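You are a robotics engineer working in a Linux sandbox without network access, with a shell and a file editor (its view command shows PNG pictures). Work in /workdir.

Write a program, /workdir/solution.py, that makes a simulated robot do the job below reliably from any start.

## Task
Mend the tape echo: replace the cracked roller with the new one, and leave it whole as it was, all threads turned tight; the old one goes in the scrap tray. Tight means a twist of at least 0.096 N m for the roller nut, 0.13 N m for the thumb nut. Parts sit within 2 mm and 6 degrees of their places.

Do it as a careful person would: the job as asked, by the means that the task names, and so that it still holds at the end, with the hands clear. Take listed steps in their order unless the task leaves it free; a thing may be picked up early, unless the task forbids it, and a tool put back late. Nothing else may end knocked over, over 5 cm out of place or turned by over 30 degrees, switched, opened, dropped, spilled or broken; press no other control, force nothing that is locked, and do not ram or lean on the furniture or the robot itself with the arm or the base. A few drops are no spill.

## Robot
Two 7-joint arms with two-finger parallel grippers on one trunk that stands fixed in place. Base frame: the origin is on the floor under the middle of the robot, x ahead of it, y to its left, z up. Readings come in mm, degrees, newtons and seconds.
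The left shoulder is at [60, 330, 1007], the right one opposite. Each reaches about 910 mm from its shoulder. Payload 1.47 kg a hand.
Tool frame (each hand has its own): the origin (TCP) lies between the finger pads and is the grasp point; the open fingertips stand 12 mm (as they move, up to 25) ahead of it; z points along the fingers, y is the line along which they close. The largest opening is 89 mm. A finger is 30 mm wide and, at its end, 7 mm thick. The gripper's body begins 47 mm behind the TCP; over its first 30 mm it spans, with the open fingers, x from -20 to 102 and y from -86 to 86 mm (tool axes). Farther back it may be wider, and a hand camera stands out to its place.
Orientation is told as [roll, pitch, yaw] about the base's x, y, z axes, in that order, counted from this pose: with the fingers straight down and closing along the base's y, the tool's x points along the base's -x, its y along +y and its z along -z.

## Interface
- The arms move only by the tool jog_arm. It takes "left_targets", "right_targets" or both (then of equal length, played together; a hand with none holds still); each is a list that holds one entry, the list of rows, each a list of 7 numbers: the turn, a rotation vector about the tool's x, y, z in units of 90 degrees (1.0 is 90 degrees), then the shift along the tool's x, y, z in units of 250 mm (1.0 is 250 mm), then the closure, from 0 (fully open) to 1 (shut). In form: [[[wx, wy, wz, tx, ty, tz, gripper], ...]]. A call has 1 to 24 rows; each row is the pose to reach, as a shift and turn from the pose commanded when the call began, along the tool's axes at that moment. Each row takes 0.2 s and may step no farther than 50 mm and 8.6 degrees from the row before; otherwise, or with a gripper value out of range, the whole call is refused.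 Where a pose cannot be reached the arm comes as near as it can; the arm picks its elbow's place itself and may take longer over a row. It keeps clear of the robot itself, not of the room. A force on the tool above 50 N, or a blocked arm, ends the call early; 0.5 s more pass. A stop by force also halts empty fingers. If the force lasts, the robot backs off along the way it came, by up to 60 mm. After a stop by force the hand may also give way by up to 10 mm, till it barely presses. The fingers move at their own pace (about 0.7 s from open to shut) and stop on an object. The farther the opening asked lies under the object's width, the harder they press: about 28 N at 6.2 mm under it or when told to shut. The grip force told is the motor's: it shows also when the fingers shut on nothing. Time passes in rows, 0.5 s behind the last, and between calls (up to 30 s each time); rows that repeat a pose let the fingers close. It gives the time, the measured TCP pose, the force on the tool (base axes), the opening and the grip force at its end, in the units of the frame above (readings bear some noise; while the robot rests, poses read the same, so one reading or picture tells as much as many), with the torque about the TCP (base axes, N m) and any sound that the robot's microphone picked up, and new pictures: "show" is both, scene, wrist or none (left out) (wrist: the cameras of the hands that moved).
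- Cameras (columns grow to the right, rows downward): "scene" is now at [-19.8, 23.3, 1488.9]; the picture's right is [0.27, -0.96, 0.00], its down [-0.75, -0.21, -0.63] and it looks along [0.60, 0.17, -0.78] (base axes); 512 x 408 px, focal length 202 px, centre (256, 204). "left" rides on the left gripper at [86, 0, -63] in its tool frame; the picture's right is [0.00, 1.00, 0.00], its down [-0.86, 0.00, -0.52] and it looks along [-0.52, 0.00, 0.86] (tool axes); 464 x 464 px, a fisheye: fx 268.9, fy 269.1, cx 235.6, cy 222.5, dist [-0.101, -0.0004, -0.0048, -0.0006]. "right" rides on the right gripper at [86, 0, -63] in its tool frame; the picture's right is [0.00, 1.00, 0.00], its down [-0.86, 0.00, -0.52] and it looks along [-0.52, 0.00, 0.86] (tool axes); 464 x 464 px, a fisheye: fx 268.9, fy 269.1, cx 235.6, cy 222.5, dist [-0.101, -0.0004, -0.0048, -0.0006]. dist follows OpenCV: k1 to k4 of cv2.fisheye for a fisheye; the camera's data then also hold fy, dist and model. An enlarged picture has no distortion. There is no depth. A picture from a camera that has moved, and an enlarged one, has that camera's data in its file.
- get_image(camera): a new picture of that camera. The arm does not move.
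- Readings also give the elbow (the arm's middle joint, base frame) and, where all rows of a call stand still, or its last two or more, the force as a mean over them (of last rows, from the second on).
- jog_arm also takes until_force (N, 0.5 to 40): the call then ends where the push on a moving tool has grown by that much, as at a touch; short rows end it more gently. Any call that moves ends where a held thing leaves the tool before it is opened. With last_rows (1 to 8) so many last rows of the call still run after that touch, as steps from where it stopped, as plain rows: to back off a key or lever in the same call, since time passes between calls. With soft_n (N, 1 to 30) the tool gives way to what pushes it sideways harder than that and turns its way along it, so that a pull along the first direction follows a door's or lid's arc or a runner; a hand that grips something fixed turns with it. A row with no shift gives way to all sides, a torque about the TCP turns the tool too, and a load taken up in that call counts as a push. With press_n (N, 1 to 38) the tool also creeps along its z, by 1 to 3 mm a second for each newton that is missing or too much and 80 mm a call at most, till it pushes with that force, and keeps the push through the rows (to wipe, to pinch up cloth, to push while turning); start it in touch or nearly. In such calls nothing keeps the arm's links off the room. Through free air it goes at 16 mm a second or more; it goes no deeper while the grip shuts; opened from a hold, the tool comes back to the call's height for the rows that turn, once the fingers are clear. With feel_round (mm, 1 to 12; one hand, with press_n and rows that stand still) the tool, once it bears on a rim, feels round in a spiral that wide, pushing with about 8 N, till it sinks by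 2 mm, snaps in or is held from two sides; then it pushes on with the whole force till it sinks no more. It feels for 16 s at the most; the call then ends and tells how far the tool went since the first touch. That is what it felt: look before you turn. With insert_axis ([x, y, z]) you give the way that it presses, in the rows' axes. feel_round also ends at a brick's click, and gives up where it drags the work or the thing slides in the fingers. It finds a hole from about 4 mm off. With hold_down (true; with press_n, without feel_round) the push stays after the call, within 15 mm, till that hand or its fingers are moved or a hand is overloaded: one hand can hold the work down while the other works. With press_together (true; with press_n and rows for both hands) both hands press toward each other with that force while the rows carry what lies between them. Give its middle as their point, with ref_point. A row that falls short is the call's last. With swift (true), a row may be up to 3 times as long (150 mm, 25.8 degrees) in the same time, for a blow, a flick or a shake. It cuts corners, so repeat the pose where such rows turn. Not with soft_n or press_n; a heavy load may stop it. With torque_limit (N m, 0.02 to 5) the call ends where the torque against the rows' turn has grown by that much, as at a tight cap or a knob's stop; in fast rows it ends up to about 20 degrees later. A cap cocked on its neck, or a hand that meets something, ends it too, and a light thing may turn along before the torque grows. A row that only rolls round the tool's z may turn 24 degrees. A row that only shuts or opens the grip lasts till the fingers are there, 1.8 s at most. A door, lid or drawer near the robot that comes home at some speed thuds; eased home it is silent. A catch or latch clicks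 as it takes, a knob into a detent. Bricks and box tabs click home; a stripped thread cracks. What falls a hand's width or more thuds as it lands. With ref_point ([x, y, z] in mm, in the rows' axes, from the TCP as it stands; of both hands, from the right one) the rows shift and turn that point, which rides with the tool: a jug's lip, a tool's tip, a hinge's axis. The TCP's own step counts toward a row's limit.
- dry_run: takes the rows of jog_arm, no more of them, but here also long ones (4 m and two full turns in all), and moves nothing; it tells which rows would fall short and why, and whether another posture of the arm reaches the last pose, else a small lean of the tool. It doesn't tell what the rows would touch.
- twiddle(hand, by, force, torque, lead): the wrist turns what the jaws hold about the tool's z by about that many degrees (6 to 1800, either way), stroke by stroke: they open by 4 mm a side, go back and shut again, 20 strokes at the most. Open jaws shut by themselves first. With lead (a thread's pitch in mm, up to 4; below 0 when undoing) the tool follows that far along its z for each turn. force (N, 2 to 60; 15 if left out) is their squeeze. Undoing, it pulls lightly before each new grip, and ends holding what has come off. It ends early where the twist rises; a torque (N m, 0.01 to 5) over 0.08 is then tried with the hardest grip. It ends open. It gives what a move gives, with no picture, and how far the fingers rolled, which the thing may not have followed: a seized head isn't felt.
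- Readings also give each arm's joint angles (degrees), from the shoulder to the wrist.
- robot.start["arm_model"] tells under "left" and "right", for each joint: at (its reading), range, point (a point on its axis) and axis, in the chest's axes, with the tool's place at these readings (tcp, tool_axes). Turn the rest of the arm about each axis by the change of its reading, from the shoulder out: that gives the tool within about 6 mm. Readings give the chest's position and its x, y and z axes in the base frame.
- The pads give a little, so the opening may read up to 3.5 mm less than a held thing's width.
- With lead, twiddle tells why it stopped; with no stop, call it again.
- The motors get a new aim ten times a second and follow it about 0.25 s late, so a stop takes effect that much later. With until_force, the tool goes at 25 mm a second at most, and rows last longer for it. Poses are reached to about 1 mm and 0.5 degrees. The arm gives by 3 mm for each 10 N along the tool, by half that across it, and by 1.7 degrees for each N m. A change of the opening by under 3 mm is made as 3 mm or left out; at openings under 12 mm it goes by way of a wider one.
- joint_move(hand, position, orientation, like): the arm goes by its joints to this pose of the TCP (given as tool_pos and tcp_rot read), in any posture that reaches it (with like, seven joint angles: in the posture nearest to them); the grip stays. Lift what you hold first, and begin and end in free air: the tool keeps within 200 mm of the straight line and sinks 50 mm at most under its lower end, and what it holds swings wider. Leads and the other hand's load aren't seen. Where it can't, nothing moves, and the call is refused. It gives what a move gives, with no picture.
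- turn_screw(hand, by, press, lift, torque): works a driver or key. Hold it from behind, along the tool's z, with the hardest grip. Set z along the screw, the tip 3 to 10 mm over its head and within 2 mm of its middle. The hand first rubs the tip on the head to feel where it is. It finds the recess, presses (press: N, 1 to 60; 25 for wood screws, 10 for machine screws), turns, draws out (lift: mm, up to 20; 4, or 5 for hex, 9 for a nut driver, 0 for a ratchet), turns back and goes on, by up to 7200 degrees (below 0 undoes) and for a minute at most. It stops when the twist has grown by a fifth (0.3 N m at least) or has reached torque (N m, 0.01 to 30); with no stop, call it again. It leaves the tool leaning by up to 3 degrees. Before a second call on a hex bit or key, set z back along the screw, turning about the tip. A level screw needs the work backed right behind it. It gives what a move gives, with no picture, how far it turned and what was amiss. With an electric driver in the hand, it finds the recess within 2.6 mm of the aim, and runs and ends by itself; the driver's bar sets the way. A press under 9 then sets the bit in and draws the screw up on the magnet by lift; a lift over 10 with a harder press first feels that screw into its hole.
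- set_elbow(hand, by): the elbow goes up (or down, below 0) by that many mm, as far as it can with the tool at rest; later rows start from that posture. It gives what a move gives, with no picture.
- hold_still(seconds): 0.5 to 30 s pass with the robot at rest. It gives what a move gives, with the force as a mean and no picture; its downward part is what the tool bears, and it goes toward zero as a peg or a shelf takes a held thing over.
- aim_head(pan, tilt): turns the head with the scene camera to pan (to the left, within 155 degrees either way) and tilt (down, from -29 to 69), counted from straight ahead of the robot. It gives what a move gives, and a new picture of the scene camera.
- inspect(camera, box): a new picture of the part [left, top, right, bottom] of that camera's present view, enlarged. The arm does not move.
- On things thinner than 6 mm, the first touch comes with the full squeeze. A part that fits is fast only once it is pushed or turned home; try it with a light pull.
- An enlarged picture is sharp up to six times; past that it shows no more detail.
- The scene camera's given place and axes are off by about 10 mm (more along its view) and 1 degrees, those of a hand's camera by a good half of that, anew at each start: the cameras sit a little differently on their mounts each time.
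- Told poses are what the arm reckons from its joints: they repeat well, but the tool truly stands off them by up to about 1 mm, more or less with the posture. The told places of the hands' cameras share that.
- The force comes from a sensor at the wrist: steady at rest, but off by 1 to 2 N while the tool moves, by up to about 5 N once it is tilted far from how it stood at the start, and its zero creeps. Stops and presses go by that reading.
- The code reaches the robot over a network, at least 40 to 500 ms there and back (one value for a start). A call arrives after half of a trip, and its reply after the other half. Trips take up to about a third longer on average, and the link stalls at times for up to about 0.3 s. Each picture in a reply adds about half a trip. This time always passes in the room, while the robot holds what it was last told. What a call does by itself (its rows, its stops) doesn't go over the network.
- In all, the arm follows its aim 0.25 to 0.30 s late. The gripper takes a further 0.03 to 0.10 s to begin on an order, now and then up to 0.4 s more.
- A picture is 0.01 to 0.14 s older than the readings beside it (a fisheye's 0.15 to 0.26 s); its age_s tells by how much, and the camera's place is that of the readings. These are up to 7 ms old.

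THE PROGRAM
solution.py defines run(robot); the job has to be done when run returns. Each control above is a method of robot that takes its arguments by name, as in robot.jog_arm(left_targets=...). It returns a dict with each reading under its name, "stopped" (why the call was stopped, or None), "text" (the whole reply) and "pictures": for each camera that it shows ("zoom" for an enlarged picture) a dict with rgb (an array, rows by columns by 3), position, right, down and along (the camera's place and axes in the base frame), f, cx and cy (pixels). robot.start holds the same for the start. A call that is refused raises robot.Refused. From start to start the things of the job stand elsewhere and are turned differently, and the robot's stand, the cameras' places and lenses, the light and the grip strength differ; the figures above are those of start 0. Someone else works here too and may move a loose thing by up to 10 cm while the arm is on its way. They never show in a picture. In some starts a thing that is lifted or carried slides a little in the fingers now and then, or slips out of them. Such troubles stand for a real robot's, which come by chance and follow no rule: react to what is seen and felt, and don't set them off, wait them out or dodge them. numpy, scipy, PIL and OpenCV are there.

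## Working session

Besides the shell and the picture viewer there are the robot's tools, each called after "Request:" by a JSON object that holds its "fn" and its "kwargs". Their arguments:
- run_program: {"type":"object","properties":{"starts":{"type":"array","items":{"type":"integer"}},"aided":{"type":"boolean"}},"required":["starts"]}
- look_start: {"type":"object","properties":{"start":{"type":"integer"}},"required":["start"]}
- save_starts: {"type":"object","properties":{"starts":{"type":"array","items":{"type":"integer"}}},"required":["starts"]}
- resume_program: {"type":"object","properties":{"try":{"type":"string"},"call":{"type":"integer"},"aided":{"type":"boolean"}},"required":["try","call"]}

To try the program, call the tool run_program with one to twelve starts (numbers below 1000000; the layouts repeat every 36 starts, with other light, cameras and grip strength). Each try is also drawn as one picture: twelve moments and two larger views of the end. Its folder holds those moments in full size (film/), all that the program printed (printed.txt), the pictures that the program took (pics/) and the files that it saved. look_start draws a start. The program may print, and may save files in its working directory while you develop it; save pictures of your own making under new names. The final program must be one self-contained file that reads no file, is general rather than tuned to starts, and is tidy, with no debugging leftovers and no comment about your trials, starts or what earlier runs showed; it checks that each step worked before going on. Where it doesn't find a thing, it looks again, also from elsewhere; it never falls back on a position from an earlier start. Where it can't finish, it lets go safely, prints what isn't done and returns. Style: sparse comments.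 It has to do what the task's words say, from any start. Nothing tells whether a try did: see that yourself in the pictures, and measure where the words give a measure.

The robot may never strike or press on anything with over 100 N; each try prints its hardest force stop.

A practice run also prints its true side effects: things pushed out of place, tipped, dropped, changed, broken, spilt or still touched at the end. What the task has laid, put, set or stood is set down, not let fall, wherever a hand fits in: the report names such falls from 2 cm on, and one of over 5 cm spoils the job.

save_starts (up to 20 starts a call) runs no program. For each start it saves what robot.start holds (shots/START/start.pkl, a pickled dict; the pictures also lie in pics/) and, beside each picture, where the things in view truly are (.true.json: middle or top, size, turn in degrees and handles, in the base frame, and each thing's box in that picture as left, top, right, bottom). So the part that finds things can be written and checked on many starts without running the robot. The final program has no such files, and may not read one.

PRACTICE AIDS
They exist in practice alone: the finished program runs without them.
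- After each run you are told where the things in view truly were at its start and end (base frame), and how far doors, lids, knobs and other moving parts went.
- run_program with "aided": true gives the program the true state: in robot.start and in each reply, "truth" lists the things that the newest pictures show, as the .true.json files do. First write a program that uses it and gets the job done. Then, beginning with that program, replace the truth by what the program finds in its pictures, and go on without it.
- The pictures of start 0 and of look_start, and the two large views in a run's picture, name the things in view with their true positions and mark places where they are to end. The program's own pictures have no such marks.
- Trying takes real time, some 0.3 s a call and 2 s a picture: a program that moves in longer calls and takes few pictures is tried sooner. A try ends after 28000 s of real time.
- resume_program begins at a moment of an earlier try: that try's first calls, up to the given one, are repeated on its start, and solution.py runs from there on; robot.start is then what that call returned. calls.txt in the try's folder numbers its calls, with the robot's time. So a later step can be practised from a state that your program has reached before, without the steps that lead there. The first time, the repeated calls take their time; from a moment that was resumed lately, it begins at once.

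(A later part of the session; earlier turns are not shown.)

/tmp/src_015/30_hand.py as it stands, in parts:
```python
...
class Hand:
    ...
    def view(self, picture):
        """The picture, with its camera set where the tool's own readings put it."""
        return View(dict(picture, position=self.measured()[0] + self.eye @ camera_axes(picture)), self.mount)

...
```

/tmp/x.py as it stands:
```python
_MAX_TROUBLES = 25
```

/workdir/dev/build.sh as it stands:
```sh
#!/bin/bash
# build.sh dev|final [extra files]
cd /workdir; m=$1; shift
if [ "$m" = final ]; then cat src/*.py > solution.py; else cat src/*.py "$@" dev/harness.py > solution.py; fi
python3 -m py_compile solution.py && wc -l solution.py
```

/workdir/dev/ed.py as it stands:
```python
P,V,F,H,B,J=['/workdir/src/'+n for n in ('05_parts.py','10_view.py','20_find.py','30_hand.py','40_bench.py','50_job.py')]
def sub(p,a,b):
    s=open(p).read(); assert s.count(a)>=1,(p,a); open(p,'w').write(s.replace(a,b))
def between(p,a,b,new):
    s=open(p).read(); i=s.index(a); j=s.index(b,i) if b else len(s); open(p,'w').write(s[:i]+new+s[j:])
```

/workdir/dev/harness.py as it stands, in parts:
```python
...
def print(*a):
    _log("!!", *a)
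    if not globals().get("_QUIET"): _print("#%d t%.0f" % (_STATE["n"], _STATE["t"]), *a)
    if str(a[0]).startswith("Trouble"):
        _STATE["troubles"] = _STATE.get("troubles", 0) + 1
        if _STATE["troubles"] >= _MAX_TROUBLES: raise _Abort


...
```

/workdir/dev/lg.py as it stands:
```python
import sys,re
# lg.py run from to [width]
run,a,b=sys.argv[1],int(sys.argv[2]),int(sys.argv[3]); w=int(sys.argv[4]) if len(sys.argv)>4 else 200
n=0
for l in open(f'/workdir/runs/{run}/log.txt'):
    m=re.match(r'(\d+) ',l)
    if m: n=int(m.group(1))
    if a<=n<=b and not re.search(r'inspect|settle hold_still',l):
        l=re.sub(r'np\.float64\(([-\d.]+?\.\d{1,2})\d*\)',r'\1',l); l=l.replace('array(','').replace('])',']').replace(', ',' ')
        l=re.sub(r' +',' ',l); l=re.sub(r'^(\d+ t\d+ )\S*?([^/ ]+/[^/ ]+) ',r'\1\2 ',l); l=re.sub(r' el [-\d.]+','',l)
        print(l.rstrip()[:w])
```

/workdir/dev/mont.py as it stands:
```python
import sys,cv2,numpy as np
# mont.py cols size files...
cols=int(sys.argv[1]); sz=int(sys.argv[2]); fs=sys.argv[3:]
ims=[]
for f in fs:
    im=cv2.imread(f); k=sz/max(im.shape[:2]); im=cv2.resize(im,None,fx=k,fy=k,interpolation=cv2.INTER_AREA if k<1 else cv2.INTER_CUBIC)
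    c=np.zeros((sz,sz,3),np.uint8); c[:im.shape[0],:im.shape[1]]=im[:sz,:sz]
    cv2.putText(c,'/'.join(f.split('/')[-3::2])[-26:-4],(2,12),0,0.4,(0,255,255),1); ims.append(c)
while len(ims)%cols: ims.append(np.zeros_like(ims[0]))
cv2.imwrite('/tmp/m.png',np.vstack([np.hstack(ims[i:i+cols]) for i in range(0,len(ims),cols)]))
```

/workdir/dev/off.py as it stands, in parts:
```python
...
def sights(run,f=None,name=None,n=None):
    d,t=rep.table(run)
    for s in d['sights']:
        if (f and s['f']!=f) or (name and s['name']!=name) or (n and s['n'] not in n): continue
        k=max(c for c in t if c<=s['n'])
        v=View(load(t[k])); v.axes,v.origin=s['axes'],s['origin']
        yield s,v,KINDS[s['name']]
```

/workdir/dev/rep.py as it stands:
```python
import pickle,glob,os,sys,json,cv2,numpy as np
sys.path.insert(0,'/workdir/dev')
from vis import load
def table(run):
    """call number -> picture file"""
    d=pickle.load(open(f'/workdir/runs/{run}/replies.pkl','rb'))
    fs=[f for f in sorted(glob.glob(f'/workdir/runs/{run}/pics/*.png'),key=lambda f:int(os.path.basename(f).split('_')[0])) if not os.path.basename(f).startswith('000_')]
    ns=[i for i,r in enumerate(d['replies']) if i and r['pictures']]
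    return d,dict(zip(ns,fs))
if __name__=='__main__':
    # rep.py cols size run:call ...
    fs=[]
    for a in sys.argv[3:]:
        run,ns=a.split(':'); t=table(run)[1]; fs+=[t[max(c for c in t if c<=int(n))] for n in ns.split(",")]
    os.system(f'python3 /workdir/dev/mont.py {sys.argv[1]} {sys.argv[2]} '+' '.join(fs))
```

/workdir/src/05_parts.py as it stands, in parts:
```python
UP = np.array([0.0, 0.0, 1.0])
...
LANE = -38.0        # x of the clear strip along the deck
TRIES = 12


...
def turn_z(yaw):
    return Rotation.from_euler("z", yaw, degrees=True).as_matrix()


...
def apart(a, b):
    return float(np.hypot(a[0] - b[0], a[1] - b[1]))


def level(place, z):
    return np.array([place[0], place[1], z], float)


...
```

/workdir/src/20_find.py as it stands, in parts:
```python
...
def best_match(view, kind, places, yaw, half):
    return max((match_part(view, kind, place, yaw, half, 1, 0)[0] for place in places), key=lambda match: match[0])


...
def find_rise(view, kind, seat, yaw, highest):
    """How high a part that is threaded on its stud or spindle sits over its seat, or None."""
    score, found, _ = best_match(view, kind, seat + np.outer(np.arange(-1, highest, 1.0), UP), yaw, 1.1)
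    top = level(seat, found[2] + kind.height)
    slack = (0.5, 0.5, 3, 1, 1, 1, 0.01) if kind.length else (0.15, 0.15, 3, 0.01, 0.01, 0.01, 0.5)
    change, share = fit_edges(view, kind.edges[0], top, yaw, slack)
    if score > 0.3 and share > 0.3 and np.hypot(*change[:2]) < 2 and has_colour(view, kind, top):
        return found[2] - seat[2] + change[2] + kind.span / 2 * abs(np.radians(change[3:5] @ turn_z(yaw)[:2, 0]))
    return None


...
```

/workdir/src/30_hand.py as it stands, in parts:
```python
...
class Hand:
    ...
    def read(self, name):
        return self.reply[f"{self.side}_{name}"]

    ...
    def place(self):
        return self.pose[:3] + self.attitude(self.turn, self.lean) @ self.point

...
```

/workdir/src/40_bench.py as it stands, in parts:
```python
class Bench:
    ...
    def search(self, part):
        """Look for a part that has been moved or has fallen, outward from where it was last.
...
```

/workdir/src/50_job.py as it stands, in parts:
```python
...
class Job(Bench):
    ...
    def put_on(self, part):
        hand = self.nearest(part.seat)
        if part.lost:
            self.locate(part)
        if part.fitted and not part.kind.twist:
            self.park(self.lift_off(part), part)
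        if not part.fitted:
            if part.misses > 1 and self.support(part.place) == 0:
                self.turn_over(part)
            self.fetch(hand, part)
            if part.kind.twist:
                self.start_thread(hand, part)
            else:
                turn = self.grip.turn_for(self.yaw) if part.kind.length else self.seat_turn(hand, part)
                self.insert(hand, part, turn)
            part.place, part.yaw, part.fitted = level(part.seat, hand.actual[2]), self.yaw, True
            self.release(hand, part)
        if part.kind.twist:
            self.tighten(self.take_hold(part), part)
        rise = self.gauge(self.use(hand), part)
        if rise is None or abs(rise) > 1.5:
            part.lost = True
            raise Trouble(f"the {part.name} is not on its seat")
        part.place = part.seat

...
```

```bash
cd /workdir; grep -n "== calibrate\|== find_echo\|== map_table\|find_rise\|Trouble" runs/027_start118/log.txt | cut -c1-260 | head -40; echo; for s in 110 111 112 113 114 115 116 117 119 120 121; do echo $s $(grep "== map_table" runs/027_start$s/log.txt | cut -c1-70) $(grep "find_rise" runs/027_start$s/log.txt | sed 's/.*-> \([^ ]*\) .*/\1/' | tr '\n' ' '); done
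```

```text
9:   == find_echo [] None (array([680. , -64.9, 750.1]), np.float64(1.0))
53:!! Trouble: the fingers may have touched down beside a thumb nut.
98:   == calibrate [] [ 690.03 -144.49  840.39] (array([ 0.22, -0.37,  0.34,  0.97,  3.28, 13.72]), array([688.72, -69.5 , 741.39]))
144:   == calibrate [] [689.97   4.9  838.79] (array([ 0.38,  0.07, -0.44,  2.15, -0.14,  8.38]), array([691.28, -70.09, 739.79]))
155:   == map_table ['new roller'] None (array([690.  , -69.79, 740.59]), np.float64(0.023894414752976063), array([705.  , 212.21, 744.59]), 0.0, array([ 650.23, -256.96,  740.59]), False)
458:      find_rise new roller [689.34 -94.54 800.59] -> -0.05 scores [0.08] swell 0.08 share 0.78 | true ([690.0, -95.0, 807.0], 0, -27.0)
496:      find_rise spacer collar [689.34 -94.54 814.59] -> None scores [0.02] swell -0.24 share 0.17 | true ([690.0, -95.0, 818.0], 0, -90.0)
497:!! Trouble: the spacer collar is not on its seat.
505:      find_rise spacer collar [689.34 -94.54 814.59] -> -1.29 scores [0.0] swell 0.14 share 0.50 | true ([690.0, -95.0, 818.0], 0, -90.0)
570:      find_rise spacer collar [689.34 -94.54 814.59] -> None scores [0.01] swell -0.27 share 0.19 | true ([690.0, -95.0, 818.0], 0, -90.0)
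571:!! Trouble: the spacer collar is not on its seat.
577:      find_rise spacer collar [689.34 -94.54 814.59] -> -0.41 scores [0.01] swell 0.10 share 0.51 | true ([690.0, -95.0, 818.0], 0, -90.0)
643:      find_rise spacer collar [689.34 -94.54 814.59] -> -0.85 scores [0.02] swell 0.12 share 0.49 | true ([690.0, -95.0, 818.0], 0, -99.0)
706:      find_rise roller nut [689.34 -94.54 822.59] -> -0.18 scores [0.22] swell 0.08 share 0.90 | true ([690.0, -95.0, 827.0], 0, 41.0)
739:      find_rise head cover [689.83 -69.14 824.59] -> 1.71 scores [0.36] swell -0.01 share 0.64 | true ([690.0, -70.0, 831.0], 0, -90.0)
740:!! Trouble: the head cover is not on its seat.
746:      find_rise head cover [689.83 -69.14 824.59] -> 1.87 scores [0.37] swell -0.01 share 0.63 | true ([690.0, -70.0, 831.0], 0, -90.0)
813:      find_rise head cover [689.53 -69.07 824.59] -> 1.61 scores [0.32] swell -0.01 share 0.63 | true ([690.0, -70.0, 831.0], 0, -90.0)
814:!! Trouble: the head cover is not on its seat.
819:      find_rise head cover [689.53 -69.07 824.59] -> 1.73 scores [0.35] swell -0.01 share 0.62 | true ([690.0, -70.0, 831.0], 0, -90.0)
886:      find_rise head cover [689.82 -68.88 824.59] -> 1.82 scores [0.39] swell -0.01 share 0.66 | true ([690.0, -69.0, 831.0], 0, -90.0)
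887:!! Trouble: the head cover is not on its seat.
892:      find_rise head cover [689.82 -68.88 824.59] -> 1.78 scores [0.44] swell -0.01 share 0.68 | true ([690.0, -69.0, 831.0], 0, -90.0)
970:      find_rise head cover [690.42 -68.61 824.59] -> 1.99 scores [0.43] swell -0.01 share 0.68 | true ([690.0, -69.0, 831.0], 0, -91.0)
971:!! Trouble: the head cover is not on its seat.
976:      find_rise head cover [690.42 -68.61 824.59] -> 1.96 scores [0.47] swell -0.01 share 0.68 | true ([690.0, -69.0, 831.0], 0, -91.0)
1000:!! Trouble: the head cover has slipped out of the fingers.
1051:      find_rise head cover [689.94 -67.96 824.59] -> 1.88 scores [0.33] swell -0.01 share 0.66 | true ([690.0, -69.0, 831.0], 0, -91.0)
1052:!! Trouble: the head cover is not on its seat.
1058:      find_rise head cover [689.94 -67.96 824.59] -> 1.72 scores [0.34] swell -0.01 share 0.66 | true ([690.0, -69.0, 831.0], 0, -91.0)
1123:      find_rise head cover [690.1  -68.31 824.59] -> 1.87 scores [0.34] swell -0.01 share 0.64 | true ([690.0, -69.0, 831.0], 0, -90.0)
1124:!! Trouble: the head cover is not on its seat.
1129:      find_rise head cover [690.1  -68.31 824.59] -> 1.65 scores [0.37] swell -0.01 share 0.65 | true ([690.0, -69.0, 831.0], 0, -90.0)
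1199:      find_rise head cover [690.54 -68.99 824.59] -> 1.79 scores [0.35] swell -0.01 share 0.60 | true ([690.0, -71.0, 831.0], 0, -89.0)
1200:!! Trouble: the head cover is not on its seat.
1205:      find_rise head cover [690.54 -68.99 824.59] -> 1.89 scores [0.38] swell -0.01 share 0.65 | true ([690.0, -71.0, 831.0], 0, -89.0)
1286:      find_rise head cover [689.72 -70.01 824.59] -> 1.76 scores [0.42] swell -0.01 share 0.67 | true ([690.0, -69.0, 831.0], 0, -91.0)
1287:!! Trouble: the head cover is not on its seat.
1292:      find_rise head cover [689.72 -70.01 824.59] -> 1.94 scores [0.45] swell -0.01 share 0.66 | true ([690.0, -69.0, 831.0], 0, -91.0)
1361:      find_rise head cover [689.84 -68.12 824.59] -> 1.83 scores [0.39] swell -0.01 share 0.66 | true ([690.0, -69.0, 831.0], 0, -90.0)

110 == map_table ['new roller'] None (array([640.38, -19.85, 740.24]), -0.09 0.11 0.46 -0.28 0.61 -0.52
111 == map_table ['new roller'] None (array([640.27, -70.22, 739.84]), -0.77 -0.59 0.32 0.37 0.66 0.01
112 == map_table ['new roller'] None (array([640.08, 30.23, 739.69]), 0.41 -0.47 0.01 -0.42 -0.35 None 0.21 0.15
113 == map_table ['new roller'] None (array([640.19, -20.05, 739.39]), -0.36 -0.67 0.21 0.11 0.13 0.19
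114 == map_table ['new roller'] None (array([639.81, -20.03, 739.89]), 0.91 -0.45 0.14 -0.11 -0.34 -0.24
115 == map_table ['new roller'] None (array([640.23, -69.88, 740.84]), 0.1 -0.79 0.86 0.74 0.9 -0.65
116 == map_table ['new roller'] None (array([690.25, 79.47, 739.87]), 0.1 -0.38 0.04 -0.83 -0.42 -0.61
117 == map_table ['new roller'] None (array([640.29, -19.81, 740.09]), -1.04 0.07 0.03 0.18 -0.09 -0.15
119 == map_table ['new roller'] None (array([639.75, 79.9 , 739.69]), -0.16 -0.36 0.23 -0.65 -0.07 -0.47
120 == map_table ['new roller'] None (array([640.41, -69.75, 739.39]), -0.36 -0.19 0.33 0.45 0.37 -0.62
121 == map_table ['new roller'] None (array([689.81, 30.06, 739.74]), -0.17 -0.54 -0.1 0.19 0.46 0.19
```

```bash
cd /workdir; python3 dev/lg.py 027_start118 1 110 210 | grep -v "hold_still\|snap" | cut -c1-210 | head -120
```

```text
1 t2 prepare/rest l {'position': [520.0 330.1 1007.1] 'orientation': [0 0 40] 'like': [0 -3 0 115 0 68 -140]} p [519.6 330.7 1006.9] [-0.1 0.0 39.9] F [-0.1 -0.1 0.2] Mz 0.0 op 88.8 0.0 j7 -140.2
2 t4 prepare/rest r {'position': [520.0 -329.9 1007.1] 'orientation': [0 0 -40] 'like': [0 -3 0 115 0 68 -140]} p [519.9 -330.1 1007.0] [0.0 0.0 -39.9] F [0.3 0.0 -0.1] Mz 0.0 op 88.8 0.2 j7 -140.1
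3 t21 find_echo/go r p [720.9 -62.6 1007.2] [6.6 -5.2 -30.3] F [0.4 -0.1 0.1] Mz 0.01 op 88.8 0.0 j7 -126.4
6 t26 find_echo/go r p [635.4 -70.4 1037.7] [0.2 0.2 -30.0] F [-0.1 0.0 0.0] Mz 0.0 op 88.8 0.0 j7 -123.7
 == find_echo [] None ([680. -64.9 750.1] 1.0)
9 t30 over/go r p [651.1 -140.2 941.1] [-0.1 0.1 -30.0] F [0.7 -0.1 -0.1] Mz 0.01 op 88.8 0.2 j7 -130.0
 sight thumb nut [ 673.64 -136.02 862.04] -> ([ 0.13 -0.08 0. ] 0.0) scores [0.87 -2.0 -2.0] swell -0.19 share 0.85 | true ([690.0 -145.0 845.0] 0 -90.0)
12 t33 calibrate/fingers r p [651.2 -140.1 941.4] [-0.2 0.0 -30.0] F [0.3 0.1 -0.1] Mz 0.01 op 8.0 0.0 j7 -129.9
13 t34 calibrate/go r p [673.6 -136.6 929.4] [-0.2 0.0 -30.0] F [0.2 -0.1 0.1] Mz 0.01 op 8.0 0.1 j7 -130.1
14 t39 calibrate/go r {'until_force': 2.5} p [674.1 -136.8 900.0] [-0.2 0.0 -30.0] F [-0.2 0.0 0.3] Mz 0.01 op 8.0 0.0 j7 -129.9
15 t43 calibrate/go r {'until_force': 2.5} p [674.0 -136.4 877.5] [-0.2 0.0 -30.0] F [0.1 -0.3 1.2] Mz 0.01 op 8.0 0.0 j7 -129.7
 > stopped in row 16 (right hand): touch
16 t44 calibrate/go r p [673.5 -136.5 893.5] [-0.2 0.0 -30.0] F [-0.2 0.0 0.4] Mz 0.01 op 8.0 0.1 j7 -129.8
17 t45 calibrate/fingers r p [673.4 -136.3 893.6] [-0.2 0.0 -30.0] F [-0.3 0.2 0.1] Mz 0.01 op 70.1 0.0 j7 -129.8
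18 t46 calibrate/go r p [673.4 -136.3 893.6] [-0.2 0.0 -30.0] F [-0.2 -0.2 0.2] Mz 0.01 op 70.1 0.1 j7 -129.8
 sight thumb nut [ 677.23 -137. 856.11] -> ([ 0.06 -0.14 0. ] -0.0) scores [0.86 -2.0 -2.0] swell -0.12 share 0.87 | true ([690.0 -145.0 845.0] 0 -90.0)
21 t49 calibrate/go r p [613.3 -101.4 907.3] [0.2 0.0 -30.0] F [0.2 -0.5 -0.3] Mz 0.01 op 70.1 0.0 j7 -124.7
 sight thumb nut [ 672.78 -133.92 858.2 ] -> ([ 0.39 -0.19 0. ] -0.0) scores [0.9 -2.0 -2.0] swell -0.14 share 0.93 | true ([690.0 -145.0 845.0] 0 -90.0)
24 t53 calibrate/go r p [661.1 -196.9 927.3] [0.2 0.0 -30.0] F [0.7 0.2 0.2] Mz 0.0 op 70.1 0.1 j7 -135.2
 sight thumb nut [ 677.29 -140.01 857.02] -> ([0.14 0.05 0. ] -0.0) scores [0.95 -2.0 -2.0] swell -0.08 share 0.92 | true ([690.0 -145.0 845.0] 0 -90.0)
27 t56 calibrate/go r p [721.6 -95.7 928.0] [0.2 -0.5 -30.1] F [-0.1 -0.2 0.1] Mz 0.01 op 70.1 0.0 j7 -128.5
 sight thumb nut [ 680.3 -135.51 857.02] -> ([ 0.18 -0.34 0. ] 0.0) scores [0.76 -2.0 -2.0] swell -0.11 share 0.74 | true ([690.0 -145.0 845.0] 0 -90.0)
30 t62 calibrate/go r p [673.6 -135.3 892.5] [0.2 0.1 -119.9] F [0.3 -0.3 0.3] Mz 0.0 op 70.1 0.0 j7 -45.4
 sight thumb nut [ 695.92 -131.48 856. ] -> ([ 0.04 -0.15 0. ] 0.0) scores [0.85 -2.0 -2.0] swell -0.13 share 0.85 | true ([690.0 -145.0 845.0] 0 -90.0)
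33 t66 calibrate/go r p [673.4 -136.5 893.5] [-0.2 -0.1 149.9] F [0.2 0.1 -0.3] Mz 0.0 op 70.1 0.0 j7 39.2
 sight thumb nut [ 701.35 -151.01 856.09] -> ([-0.13 0.01 0. ] -0.0) scores [0.9 -2.0 -2.0] swell -0.15 share 0.93 | true ([690.0 -145.0 845.0] 0 -90.0)
36 t69 calibrate/go r p [612.3 -101.2 907.0] [-0.1 -0.2 149.9] F [0.5 0.6 0.1] Mz 0.02 op 70.1 0.0 j7 44.1
 sight thumb nut [ 698.07 -148.41 851. ] -> ([ 0.14 -0.18 0. ] 0.0) scores [0.97 -2.0 -2.0] swell -0.00 share 0.99 | true ([690.0 -145.0 845.0] 0 -90.0)
39 t72 calibrate/go r p [673.7 -135.2 947.4] [0.0 -0.3 150.0] F [0.4 0.5 -0.3] Mz 0.01 op 70.1 0.2 j7 39.6
 sight thumb nut [ 698.54 -149.55 849.87] -> ([-0.43 0.27 0. ] -0.0) scores [0.86 -2.0 -2.0] swell 0.04 share 0.83 | true ([690.0 -145.0 845.0] 0 -90.0)
!! Trouble: the fingers may have touched down beside a thumb nut.
42 t77 over/go r p [662.2 -137.4 944.2] [0.0 -0.1 -116.0] F [0.1 0.1 -0.3] Mz 0.01 op 70.1 0.0 j7 -48.5
43 t80 over/go r p [651.2 -140.3 941.3] [-0.2 -0.2 -30.1] F [0.1 0.0 0.2] Mz 0.01 op 70.1 0.0 j7 -130.1
 sight thumb nut [ 683.76 -141.64 849.1 ] -> ([-0.1 -0.14 0. ] -0.0) scores [0.87 -2.0 -2.0] swell -0.15 share 0.86 | true ([690.0 -145.0 845.0] 0 -90.0)
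46 t83 calibrate/fingers r p [651.2 -140.0 941.4] [-0.1 -0.1 -30.2] F [0.1 0.2 0.2] Mz 0.01 op 8.3 0.0 j7 -130.0
47 t84 calibrate/go r p [683.6 -141.9 917.1] [-0.1 -0.1 -30.3] F [0.1 0.0 0.3] Mz 0.01 op 8.3 0.0 j7 -130.9
48 t89 calibrate/go r {'until_force': 2.5} p [683.5 -141.6 886.2] [-0.1 -0.1 -30.3] F [-0.2 0.1 0.1] Mz 0.01 op 8.3 0.1 j7 -130.7
49 t91 calibrate/go r {'until_force': 2.5} p [683.5 -141.2 877.5] [-0.1 -0.1 -30.3] F [0.4 0.0 0.4] Mz 0.01 op 8.3 0.1 j7 -130.6
 > stopped in row 8 (right hand): touch
50 t92 calibrate/go r p [683.9 -141.6 893.3] [-0.1 -0.2 -30.3] F [0.3 0.2 0.4] Mz 0.01 op 8.3 0.2 j7 -130.7
51 t94 calibrate/fingers r p [683.9 -141.6 893.1] [-0.1 -0.1 -30.3] F [0.2 -0.1 0.1] Mz 0.01 op 69.6 0.2 j7 -130.7
52 t94 calibrate/go r p [683.9 -141.6 893.1] [-0.1 -0.1 -30.3] F [0.5 0.2 0.1] Mz 0.01 op 69.6 0.0 j7 -130.7
 sight thumb nut [ 685.36 -141.52 846.06] -> ([ 0.08 -0.39 0. ] 0.0) scores [0.87 -2.0 -2.0] swell -0.15 share 0.84 | true ([690.0 -145.0 845.0] 0 -90.0)
55 t97 calibrate/go r p [622.5 -106.9 907.9] [-0.1 -0.2 -29.8] F [0.0 -0.2 0.6] Mz 0.01 op 69.6 0.0 j7 -125.8
 sight thumb nut [ 685.12 -141.67 843.66] -> ([ 0.45 -0.34 0. ] -0.0) scores [0.91 -2.0 -2.0] swell -0.05 share 0.96 | true ([690.0 -145.0 845.0] 0 -90.0)
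58 t100 calibrate/go r p [671.6 -204.1 927.1] [-0.2 -0.1 -29.9] F [0.4 -0.2 0.2] Mz 0.01 op 69.6 0.0 j7 -136.4
 sight thumb nut [ 684.93 -145.64 848.1 ] -> ([0.04 0.08 0. ] 0.0) scores [0.96 -2.0 -2.0] swell -0.14 share 0.96 | true ([690.0 -145.0 845.0] 0 -90.0)
61 t104 calibrate/go r p [730.0 -100.6 928.4] [1.8 -1.4 -30.0] F [0.1 0.1 -0.6] Mz 0.0 op 69.6 0.0 j7 -129.4
 sight thumb nut [ 688.03 -139.87 848.11] -> ([ 0.22 -0.1 0. ] -0.0) scores [0.81 -2.0 -2.0] swell -0.15 share 0.71 | true ([690.0 -145.0 845.0] 0 -90.0)
64 t108 calibrate/go r p [684.1 -141.6 893.1] [-0.1 0.1 -119.9] F [0.6 -0.1 -0.4] Mz 0.01 op 69.6 0.0 j7 -46.6
 sight thumb nut [ 691.14 -141.92 843.26] -> ([-0.1 -0.4 0. ] 0.0) scores [0.82 -2.0 -2.0] swell -0.05 share 0.83 | true ([690.0 -145.0 845.0] 0 -90.0)
67 t114 calibrate/go r p [682.8 -140.5 892.6] [0.1 0.0 150.0] F [0.6 0.0 0.5] Mz 0.01 op 69.6 0.0 j7 37.6
 sight thumb nut [ 691.9 -145.7 843.21] -> ([0.03 0.12 0. ] -0.0) scores [0.84 -2.0 -2.0] swell -0.07 share 0.79 | true ([690.0 -145.0 845.0] 0 -90.0)
70 t116 calibrate/go r p [623.8 -106.8 907.1] [0.0 0.0 150.1] F [0.0 0.2 0.1] Mz 0.01 op 69.6 0.0 j7 42.6
 sight thumb nut [ 690.12 -144.34 843.64] -> ([ 0. -0.04 0. ] 0.0) scores [0.95 -2.0 -2.0] swell -0.08 share 0.97 | true ([690.0 -145.0 845.0] 0 -90.0)
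73 t119 calibrate/go r p [683.5 -142.1 947.1] [0.1 -0.1 150.0] F [-0.5 -0.2 0.1] Mz 0.01 op 69.6 0.1 j7 38.6
 sight thumb nut [ 690.66 -144.57 840.39] -> ([-0.34 0.08 0. ] 0.0) scores [0.82 -2.0 -2.0] swell 0.02 share 0.79 | true ([690.0 -145.0 845.0] 0 -90.0)
 == calibrate [] [ 690.03 -144.49 840.39] ([ 0.22 -0.37 0.34 0.97 3.28 13.72] [688.72 -69.5 741.39])
76 t124 rest/go r p [601.5 -235.8 977.0] [0.1 0.1 -125.0] F [0.6 0.0 -0.4] Mz 0.01 op 69.6 0.0 j7 -48.0
77 t127 rest/go r p [519.4 -330.3 1006.6] [0.3 0.1 -40.1] F [0.3 -0.1 -0.1] Mz 0.01 op 69.6 0.0 j7 -139.4
78 t130 over/go l p [657.4 4.2 932.7] [0.3 -0.1 30.0] F [-0.4 -0.3 0.2] Mz 0.01 op 88.8 0.1 j7 -118.3
 sight thumb nut [683.21 -0.84 853.2 ] -> ([0.09 0.01 0. ] -0.0) scores [0.95 -2.0 -2.0] swell -0.14 share 0.96 | true ([690.0 5.0 845.0] 0 -90.0)
81 t134 calibrate/fingers l p [657.0 4.9 932.4] [0.2 -0.1 30.0] F [-0.2 0.0 -0.1] Mz 0.01 op 7.7 0.0 j7 -118.3
82 t135 calibrate/go l p [683.6 -1.2 921.1] [-0.8 -0.6 30.0] F [-0.3 0.1 0.0] Mz 0.01 op 7.7 0.1 j7 -119.7
83 t141 calibrate/go l {'until_force': 2.5} p [682.9 -1.1 891.0] [-0.8 -0.6 30.0] F [-0.3 0.0 0.1] Mz 0.01 op 7.7 0.0 j7 -119.2
84 t144 calibrate/go l {'until_force': 2.5} p [683.2 -1.4 876.0] [-0.5 -0.2 30.0] F [-0.2 0.1 0.1] Mz 0.01 op 7.7 0.6 j7 -119.2
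 > stopped in row 12 (left hand): touch
85 t145 calibrate/go l p [683.6 -1.4 892.7] [-0.2 0.2 30.0] F [-0.4 0.0 0.4] Mz 0.0 op 7.7 0.1 j7 -119.6
86 t146 calibrate/fingers l p [683.4 -1.0 892.1] [-0.1 0.3 30.0] F [-0.4 0.0 -0.2] Mz 0.0 op 69.6 0.1 j7 -119.6
87 t147 calibrate/go l p [683.4 -1.0 892.1] [-0.1 0.3 30.0] F [-0.3 -0.1 -0.1] Mz 0.0 op 69.6 0.1 j7 -119.6
 sight thumb nut [684.52 -0.98 851.27] -> ([0.13 0.07 0. ] -0.0) scores [0.93 -2.0 -2.0] swell -0.15 share 0.92 | true ([690.0 5.0 845.0] 0 -90.0)
90 t150 calibrate/go l p [622.2 -36.2 905.7] [0.0 -0.5 30.0] F [-0.2 -0.2 0.5] Mz 0.01 op 69.6 0.0 j7 -112.9
 sight thumb nut [689.84 1.5 845.79] -> ([ 0.15 -0.08 0. ] 0.0) scores [0.93 -2.0 -2.0] swell 0.02 share 0.97 | true ([690.0 5.0 845.0] 0 -90.0)
93 t152 calibrate/go l p [725.3 -40.3 924.4] [-11.5 -7.0 30.7] F [-0.4 0.1 0.5] Mz 0.0 op 69.6 0.0 j7 -118.2
 sight thumb nut [685.6 -0.28 849.92] -> ([-0.07 0.19 0. ] -0.0) scores [0.94 -2.0 -2.0] swell -0.11 share 0.93 | true ([690.0 5.0 845.0] 0 -90.0)
96 t156 calibrate/go l p [670.1 60.7 925.1] [-0.3 0.0 29.9] F [-0.1 -0.2 -0.1] Mz 0.0 op 69.6 0.1 j7 -122.6
 sight thumb nut [681.19 2.25 855.25] -> ([0.14 0.02 0. ] -0.0) scores [0.9 -2.0 -2.0] swell -0.21 share 0.79 | true ([690.0 5.0 845.0] 0 -90.0)
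99 t160 calibrate/go l p [683.8 -0.6 892.0] [0.2 0.0 119.9] F [-0.5 -0.1 0.3] Mz 0.0 op 69.6 0.1 j7 -32.7
 sight thumb nut [694.44 1.54 848.07] -> ([0.02 0.19 0. ] -0.0) scores [0.93 -2.0 -2.0] swell -0.09 share 0.94 | true ([690.0 5.0 845.0] 0 -90.0)
102 t165 calibrate/go l p [683.3 -1.8 892.0] [0.1 0.0 -149.9] F [-0.2 -0.3 0.6] Mz 0.01 op 69.6 0.0 j7 54.6
 sight thumb nut [697.28 11.31 854.3 ] -> ([0.01 0.05 0. ] -0.0) scores [0.9 -2.0 -2.0] swell -0.26 share 0.82 | true ([690.0 5.0 845.0] 0 -90.0)
105 t168 calibrate/go l p [623.4 -35.0 905.6] [0.0 0.1 -149.9] F [-0.2 0.2 0.0] Mz 0.01 op 69.6 0.1 j7 57.1
 sight thumb nut [692.2 8.36 845.84] -> ([-0.1 -0.04 0. ] 0.0) scores [0.98 -2.0 -2.0] swell -0.02 share 0.98 | true ([690.0 5.0 845.0] 0 -90.0)
108 t170 calibrate/go l p [682.8 0.1 945.6] [2.0 1.3 -150.0] F [-0.2 -0.1 0.0] Mz 0.01 op 69.6 0.1 j7 53.9
 sight thumb nut [693.92 10.1 853.14] -> ([ 0.11 -0.07 0. ] -0.0) scores [0.91 -2.0 -2.0] swell -0.12 share 0.82 | true ([690.0 5.0 845.0] 0 -90.0)
 == calibrate [] [689.97 4.9 838.79] ([ 0.38 0.07 -0.44 2.15 -0.14 8.38] [691.28 -70.09 739.79])
```

```bash
cd /workdir; cat > dev/zs.py <<'EOF'
import re,glob,sys,numpy as np
rows=[];R=[]
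for f in sorted(glob.glob('runs/020_*/log.txt')+glob.glob('runs/023_*/log.txt')+glob.glob('runs/027_*/log.txt')):
    L=open(f).read().split('\n'); z={}; hand=None; land={'l':[],'r':[]}; rises=[]; oz=None; last=None
    for i,l in enumerate(L):
        m=re.match(r'\d+ t\d+ (\S+) ([lr]) .*? p \[([^\]]*)\] \[([^\]]*)\].* op ([\d.]+)',l)
        if m:
            hand=m[2]; p=[float(x) for x in m[3].replace(',',' ').split()]; rot=[float(x) for x in m[4].replace(',',' ').split()]; op=float(m[5])
            if 'set_down/go' in m[1] and "'until_force': 3" in l and abs(op-24)<1.5 and abs(rot[0])+abs(rot[1])<2 and p[2]<775: land[hand].append(p[2])
        m=re.search(r'== calibrate \[\] \[([^\]]*)\]',l)
        if m: z[hand]=float(m[1].split()[2])-839
        m=re.search(r'find_rise (.*?) \[([^\]]*)\] -> (\S+) .*share ([\d.]+)',l)
        if m and len(z)==2 and m[3]!='None' and abs(float(m[3]))<3: R.append((m[1],z[hand]-(z['l']+z['r'])/2,float(m[3]),float(m[4]),f))
    if len(z)==2:
        for h in 'lr':
            if land[h]: rows.append((z[h],land[h][0]))
a=np.array(rows); print('touch err sd',a[:,0].std(),'mean',a[:,0].mean(),'n',len(a),'corr with first landing',np.corrcoef(a.T)[0,1],np.polyfit(a[:,0],a[:,1],1), a[:,1].std())
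for k in sorted({r[0] for r in R}):
    b=np.array([r[1:4] for r in R if r[0]==k and '118' not in r[4]]); d=b[:,1]-b[:,0]
    print(k,len(b),'raw mean %.2f sd %.2f max %.2f | less bias mean %.2f sd %.2f range %.2f %.2f | share min %.2f'%(b[:,1].mean(),b[:,1].std(),np.abs(b[:,1]).max(),d.mean(),d.std(),d.min(),d.max(),b[:,2].min()))
EOF
python3 dev/zs.py; grep -n "find_rise" runs/02[037]_*/log.txt | grep None | cut -c1-200 | head -20
```

```text
touch err sd 0.493492498735824 mean -0.09203389830507619 n 59 corr with first landing -0.11083519630272091 [-3.32239136e-01  7.67971118e+02] 1.47929111807245
cracked roller 1 raw mean 0.91 sd 0.00 max 0.91 | less bias mean 1.01 sd 0.00 range 1.01 1.01 | share min 0.48
head cover 30 raw mean 0.02 sd 0.40 max 1.06 | less bias mean -0.00 sd 0.19 range -0.40 0.36 | share min 0.60
new roller 31 raw mean -0.18 sd 0.42 max 1.04 | less bias mean -0.18 sd 0.59 range -1.22 1.11 | share min 0.69
roller nut 30 raw mean 0.07 sd 0.32 max 0.86 | less bias mean 0.05 sd 0.31 range -0.53 0.83 | share min 0.80
spacer collar 32 raw mean -0.34 sd 0.33 max 1.18 | less bias mean -0.34 sd 0.46 range -1.34 0.46 | share min 0.41
thumb nut 61 raw mean -0.07 sd 0.42 max 1.13 | less bias mean -0.01 sd 0.37 range -1.03 0.66 | share min 0.75
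runs/023_start44/log.txt:482:      find_rise spacer collar [689.55  54.83 813.99] -> None scores [0.03] swell -0.25 share 0.19 | true ([690.0, 55.0, 818.0], 0, -90.0)
runs/027_start112/log.txt:662:      find_rise thumb nut [640.76 105.87 838.69] -> None scores [0.17] swell -0.44 share 0.12 | true ([640.0, 105.0, 845.0], 0, -108.0)
runs/027_start118/log.txt:496:      find_rise spacer collar [689.34 -94.54 814.59] -> None scores [0.02] swell -0.24 share 0.17 | true ([690.0, -95.0, 818.0], 0, -90.0)
runs/027_start118/log.txt:570:      find_rise spacer collar [689.34 -94.54 814.59] -> None scores [0.01] swell -0.27 share 0.19 | true ([690.0, -95.0, 818.0], 0, -90.0)
```

```bash
cd /workdir; cat dev/off.py; grep -n "def " dev/rep.py; ls runs/027_start118/pics | head -5; ls runs/027_start118
```

```text
import sys,glob,pickle,numpy as np,cv2
sys.path.insert(0,'/workdir/dev')
from vis import load
import rep
src=''.join(open(f).read() for f in sorted(glob.glob('/workdir/src/*.py')))
exec(src)
np.set_printoptions(precision=2,suppress=True,linewidth=200)
KINDS={"thumb nut":THUMB_NUT,"roller nut":ROLLER_NUT,"spacer collar":COLLAR,"cracked roller":OLD_ROLLER,"new roller":NEW_ROLLER,"head cover":COVER}
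def sights(run,f=None,name=None,n=None):
    d,t=rep.table(run)
    for s in d['sights']:
        if (f and s['f']!=f) or (name and s['name']!=name) or (n and s['n'] not in n): continue
        k=max(c for c in t if c<=s['n'])
        v=View(load(t[k])); v.axes,v.origin=s['axes'],s['origin']
        yield s,v,KINDS[s['name']]
4:def table(run):
000_left.json
000_left.png
000_right.json
000_right.png
000_scene.json
calls.txt
film
film.png
log.txt
pics
printed.txt
replies.pkl
solution.py
state_00_call126.pkz
state_01_call153.pkz
state_02_call178.pkz
state_03_call201.pkz
state_04_call224.pkz
state_05_call248.pkz
state_06_call301.pkz
state_07_call327.pkz
state_08_call460.pkz
state_09_call503.pkz
```

```bash
cd /workdir; python3 - <<'EOF'
exec(open('/workdir/dev/ed.py').read())
sub(F,'''    score, found, _ = best_match(view, kind, seat + np.outer(np.arange(-1, highest, 1.0), UP), yaw, 1.1)
    top = level(seat, found[2] + kind.height)
''','''    score, found, _ = best_match(view, kind, seat + np.outer(np.arange(-1, highest, 1.0), UP), yaw, 1.5)
    ray = found + kind.height * UP - view.origin
    top = view.origin + ray * ((seat - view.origin)[:2] @ ray[:2]) / (ray[:2] @ ray[:2])
''')
sub(F,'''        return found[2] - seat[2] + change[2] + kind.span / 2 * abs(np.radians(change[3:5] @ turn_z(yaw)[:2, 0]))''',
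'''        tilt = np.radians(change[3:5] @ turn_z(yaw)[:2, 0])
        return top[2] + change[2] + kind.span / 2 * abs(tilt) - kind.height - seat[2]''')
EOF
cat > dev/rise.py <<'EOF'
exec(open('/workdir/dev/off.py').read())
import os,collections
out=collections.defaultdict(list)
for run in sorted(os.path.basename(r) for p in sys.argv[1:] for r in glob.glob('/workdir/runs/%s*'%p)):
    if not os.path.exists('/workdir/runs/%s/replies.pkl'%run): continue
    for s,v,kind in sights(run,'find_rise'):
        r=find_rise(v,kind,s['place'],s['yaw'],*s['a']); t=s['truth']
        on=t and apart(t[0],s['place'])<3; tr=t and t[0][2]-kind.height/2-s['place'][2]
        if on and abs(tr)<1.6 and r is not None and s['found'] is not None: out[s['name']].append((r,s['found']))
        elif (r is None)!=(s['found'] is None) or bool(on)!=(r is not None) or on: print(run,s['n'],s['name'],'new',r and round(r,2),'old',s['found'] and round(s['found'],2),'true',on,tr and round(tr,1),t)
for k,v in out.items():
    v=np.array(v); print(k,len(v),'new',v[:,0].mean().round(2),v[:,0].std().round(2),v[:,0].min().round(2),v[:,0].max().round(2),'old',v[:,1].mean().round(2),v[:,1].std().round(2))
EOF
time python3 dev/rise.py 020 021 023 024 027
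```

```text
020_start51 189 roller nut new 5.69 old 5.69 true True 6.0 ([640.0, 55.0, 833.0], 0, 33.0)
020_start72 190 roller nut new 6.12 old 6.12 true True 5.9 ([640.0, 55.0, 833.0], 0, 33.0)
021_start79 406 thumb nut new 5.42 old 5.42 true True 6.3 ([640.0, -145.0, 851.0], 0, -150.0)
021_start81 440 thumb nut new 6.04 old 6.04 true True 6.2 ([640.0, -95.0, 851.0], 0, -136.0)
021_start81 678 thumb nut new 5.85 old 5.85 true True 6.2 ([640.0, -95.0, 851.0], 0, 126.0)
021_start82 704 thumb nut new 5.63 old 5.63 true True 5.9 ([690.0, -145.0, 851.0], 0, -155.0)
021_start85 2089 thumb nut new 6.04 old 6.04 true True 6.1 ([690.0, -45.0, 851.0], 0, -107.0)
021_start91 928 roller nut new 5.88 old 5.88 true True 7.5 ([640.0, -145.0, 833.0], 0, 30.0)
021_start91 1033 thumb nut new 5.8 old 5.8 true True 7.5 ([640.0, -195.0, 851.0], 0, -60.0)
021_start91 1353 thumb nut new 5.64 old 5.64 true None None None
023_start44 346 spacer collar new -0.38 old None true True 0.0 ([690.0, 55.0, 818.0], 0, -90.0)
024_start77 271 head cover new 7.48 old 3.96 true True 5.9 ([641.0, -20.0, 837.0], 5, -90.0)
024_start81 800 roller nut new None old None true True 0.3 ([640.0, -45.0, 827.0], 0, -90.0)
027_start112 470 thumb nut new -0.86 old None true True 0.3 ([640.0, 105.0, 845.0], 0, -108.0)
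027_start118 354 spacer collar new -1.21 old None true True -0.6 ([690.0, -95.0, 818.0], 0, -90.0)
027_start118 407 spacer collar new -0.17 old None true True -0.6 ([690.0, -95.0, 818.0], 0, -90.0)
new roller 32 new -0.18 0.41 -1.05 0.9 old -0.17 0.41
spacer collar 35 new -0.39 0.36 -1.3 0.4 old -0.39 0.36
roller nut 43 new 0.09 0.3 -0.66 0.85 old 0.09 0.3
head cover 52 new 0.76 0.92 -0.83 1.98 old 0.75 0.93
thumb nut 61 new -0.07 0.42 -1.14 0.89 old -0.07 0.42
cracked roller 2 new 0.16 0.73 -0.57 0.89 old 0.18 0.73
real	0m47.419s
user	0m44.946s
sys	0m1.823s
```

```bash
cd /workdir; python3 - <<'EOF'
exec(open('/workdir/dev/ed.py').read())
sub(P,'''TRIES = 12
''','''SEATED = 3.0        # a part that seems higher than this over its seat has hung up
TRIES = 12
''')
sub(J,'abs(rise) > 1.5:','abs(rise) > SEATED:')
sub(J,'''        if part.fitted and not part.kind.twist:
''','''        if part.fitted and not part.kind.twist and part.place[2] > part.seat[2] + SEATED:
''')
EOF
python3 dev/lg.py 024_start81 790 806 200; python3 dev/rep.py 3 460 024_start81:800 027_start118:354,526
```

```text
790 t1932 over/go r p [640.7 -44.6 892.9] [0.3 -0.1 -179.9] F [0.7 -0.1 -0.7] Mz 0.03 op 30.4 0.0 j7 29.6
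 sight roller nut [639.57 -44.75 821.74] -> ([5.93 0.92 0. ] -0.26) scores [0.34 0.33 0.31] swell 0.15 share 0.30 | true ([640.0 -45.0 827.0] 0 -90.0)
793 t1935 hover/go r {'until_force': 12} p [645.5 -44.3 883.4] [-0.2 -0.1 -179.9] F [0.5 0.0 -0.1] Mz 0.03 op 30.4 0.0 j7 29.2
 sight roller nut [645.5 -43.83 821.74] -> None scores [0.38 0.23 0.22] swell -0.62 share 0.37 | true ([640.0 -45.0 827.0] 0 -90.0)
!! Trouble: the roller nut is no longer where it was.
796 t1938 rise/go r p [644.6 -43.0 892.1] [-0.1 0.2 -179.9] F [0.7 0.2 -0.3] Mz 0.01 op 30.4 0.0 j7 29.4
797 t1939 search/fingers r p [644.9 -43.4 892.2] [-0.1 0.3 -179.9] F [0.7 0.1 -0.3] Mz 0.01 op 70.3 0.0 j7 29.4
798 t1940 over/go r p [639.4 -44.5 892.0] [-0.1 0.3 -179.9] F [0.8 0.0 -0.3] Mz 0.02 op 70.3 0.0 j7 29.5
 find_rise roller nut [639.57 -44.75 821.74] -> None scores [0.05] swell 0.09 share 0.23 | true ([640.0 -45.0 827.0] 0 -90.0)
801 t1943 peer/fingers r p [639.5 -44.5 892.0] [-0.1 0.3 -179.9] F [0.9 0.1 -0.3] Mz 0.02 op 88.8 0.1 j7 29.5
802 t1948 over/go r p [671.2 -58.5 966.9] [0.1 0.3 -30.1] F [1.0 0.5 -0.3] Mz 0.0 op 88.8 0.0 j7 -116.6
803 t1949 over/straighten r {'by': 150} p [671.4 -58.8 966.8] [0.1 0.3 -30.3] F [0.6 0.0 -0.4] Mz 0.02 op 88.8 0.0 j7 -118.8
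 > right hand out of reach approached as far as the arm can: row 1
 sight roller nut [649.59 15.46 795.74] -> None scores [0.31 -2.0 -2.0] swell 0.03 share 0.26 | true ([640.0 -45.0 827.0] 0 -90.0)
```

View /tmp/m.png

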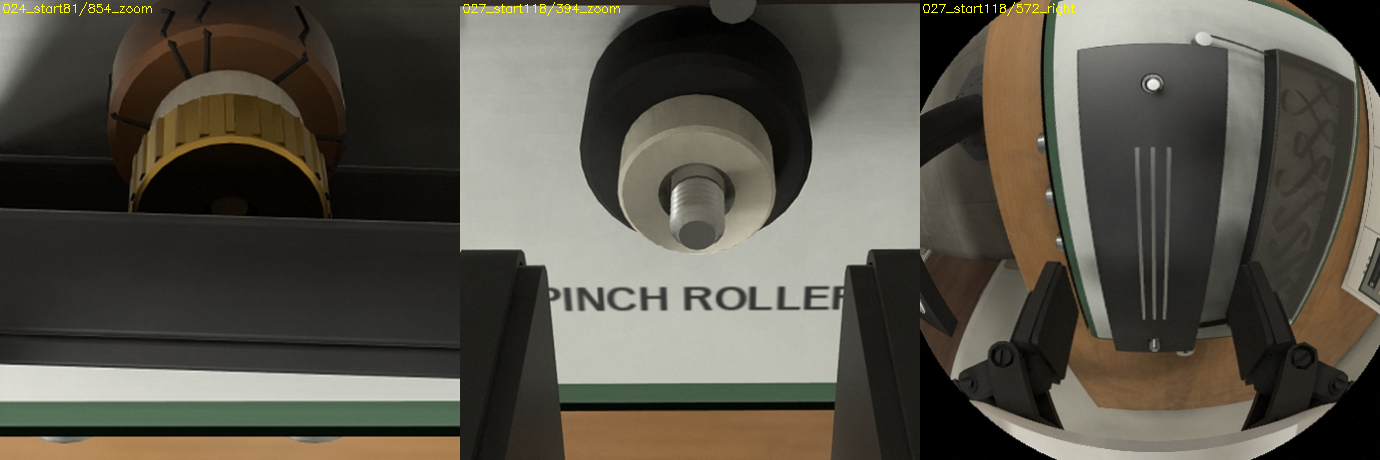

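```bash
cd /workdir; dev/build.sh final; python3 - <<'EOF'
import ast,re,collections
s=open('/workdir/solution.py').read(); t=ast.parse(s)
print([ (i+1,len(l)) for i,l in enumerate(s.split('\n')) if len(l)>120 or l!=l.rstrip()])
words=collections.Counter(re.findall(r'[A-Za-z_]\w*',s))
for n in ast.walk(t):
    if isinstance(n,(ast.FunctionDef,ast.ClassDef)) and words[n.name]<2: print('unused def',n.name)
    if isinstance(n,(ast.Import,ast.ImportFrom)):
        for a in n.names:
            if words[a.asname or a.name]<2: print('unused import',a.name)
    if isinstance(n,ast.FunctionDef):
        st={x.id for x in ast.walk(n) if isinstance(x,ast.Name) and isinstance(x.ctx,ast.Store)}|{a.arg for a in n.args.args}
        ld={x.id for x in ast.walk(n) if isinstance(x,ast.Name) and isinstance(x.ctx,ast.Load)}
        u=st-ld-{'_','self'}
        if u: print('unused local',n.name,u)
for n in t.body:
    if isinstance(n,ast.Assign):
        for x in ast.walk(n):
            if isinstance(x,ast.Name) and isinstance(x.ctx,ast.Store) and words[x.id]<2: print('unused const',x.id)
st={x.attr for x in ast.walk(t) if isinstance(x,ast.Attribute) and isinstance(x.ctx,ast.Store)}
ld={x.attr for x in ast.walk(t) if isinstance(x,ast.Attribute) and isinstance(x.ctx,ast.Load)}
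print('attrs never read',st-ld)
print([l.strip() for l in s.split('\n') if '#' in l])
EOF
```

```text
1430 solution.py
[]
unused def run
attrs never read set()
["# The echo's own frame lies on the table midway between the two studs, x to its back, y to its left (mm).", '# Boxes as x from, x to, y from, y to, top.', 'HEADROOM = 19.0     # kept over all that the hand or its load passes', 'LANE = -38.0        # x of the clear strip along the deck', 'SEATED = 3.0        # a part that seems higher than this over its seat has hung up', 'edges: tuple            # the outlines on its top, the sharpest first', 'warmth: tuple = (-1, 1)  # how much more red than blue its face may be', 'bite: float = 2.0       # height of the fingertips over its underside in a grip', "aside: float = 0.0      # how far off the fingers' middle it is held, to spare the tape", 'eye: float = 3.3        # radius of the ring in its middle', 'length: float = 0.0     # if it is not round', 'hollow: float = 0.0     # depth of the recess under its top', 'twist: float = 0.0      # N m to which it is tightened', 'seat: np.ndarray        # places are those of the middle of the underside', 'tip: float              # level of the end of the stud or spindle that it sits on', 'misses: int = 0         # how often a nut has not caught its thread with this face up', "# The hand's turn, and where the thumb nut lies off its fingertips (tool axes)."]
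```

```bash
cd /workdir; cp -r src old/src_028; dev/build.sh dev /tmp/x.py
```

```text
1618 solution.py
```

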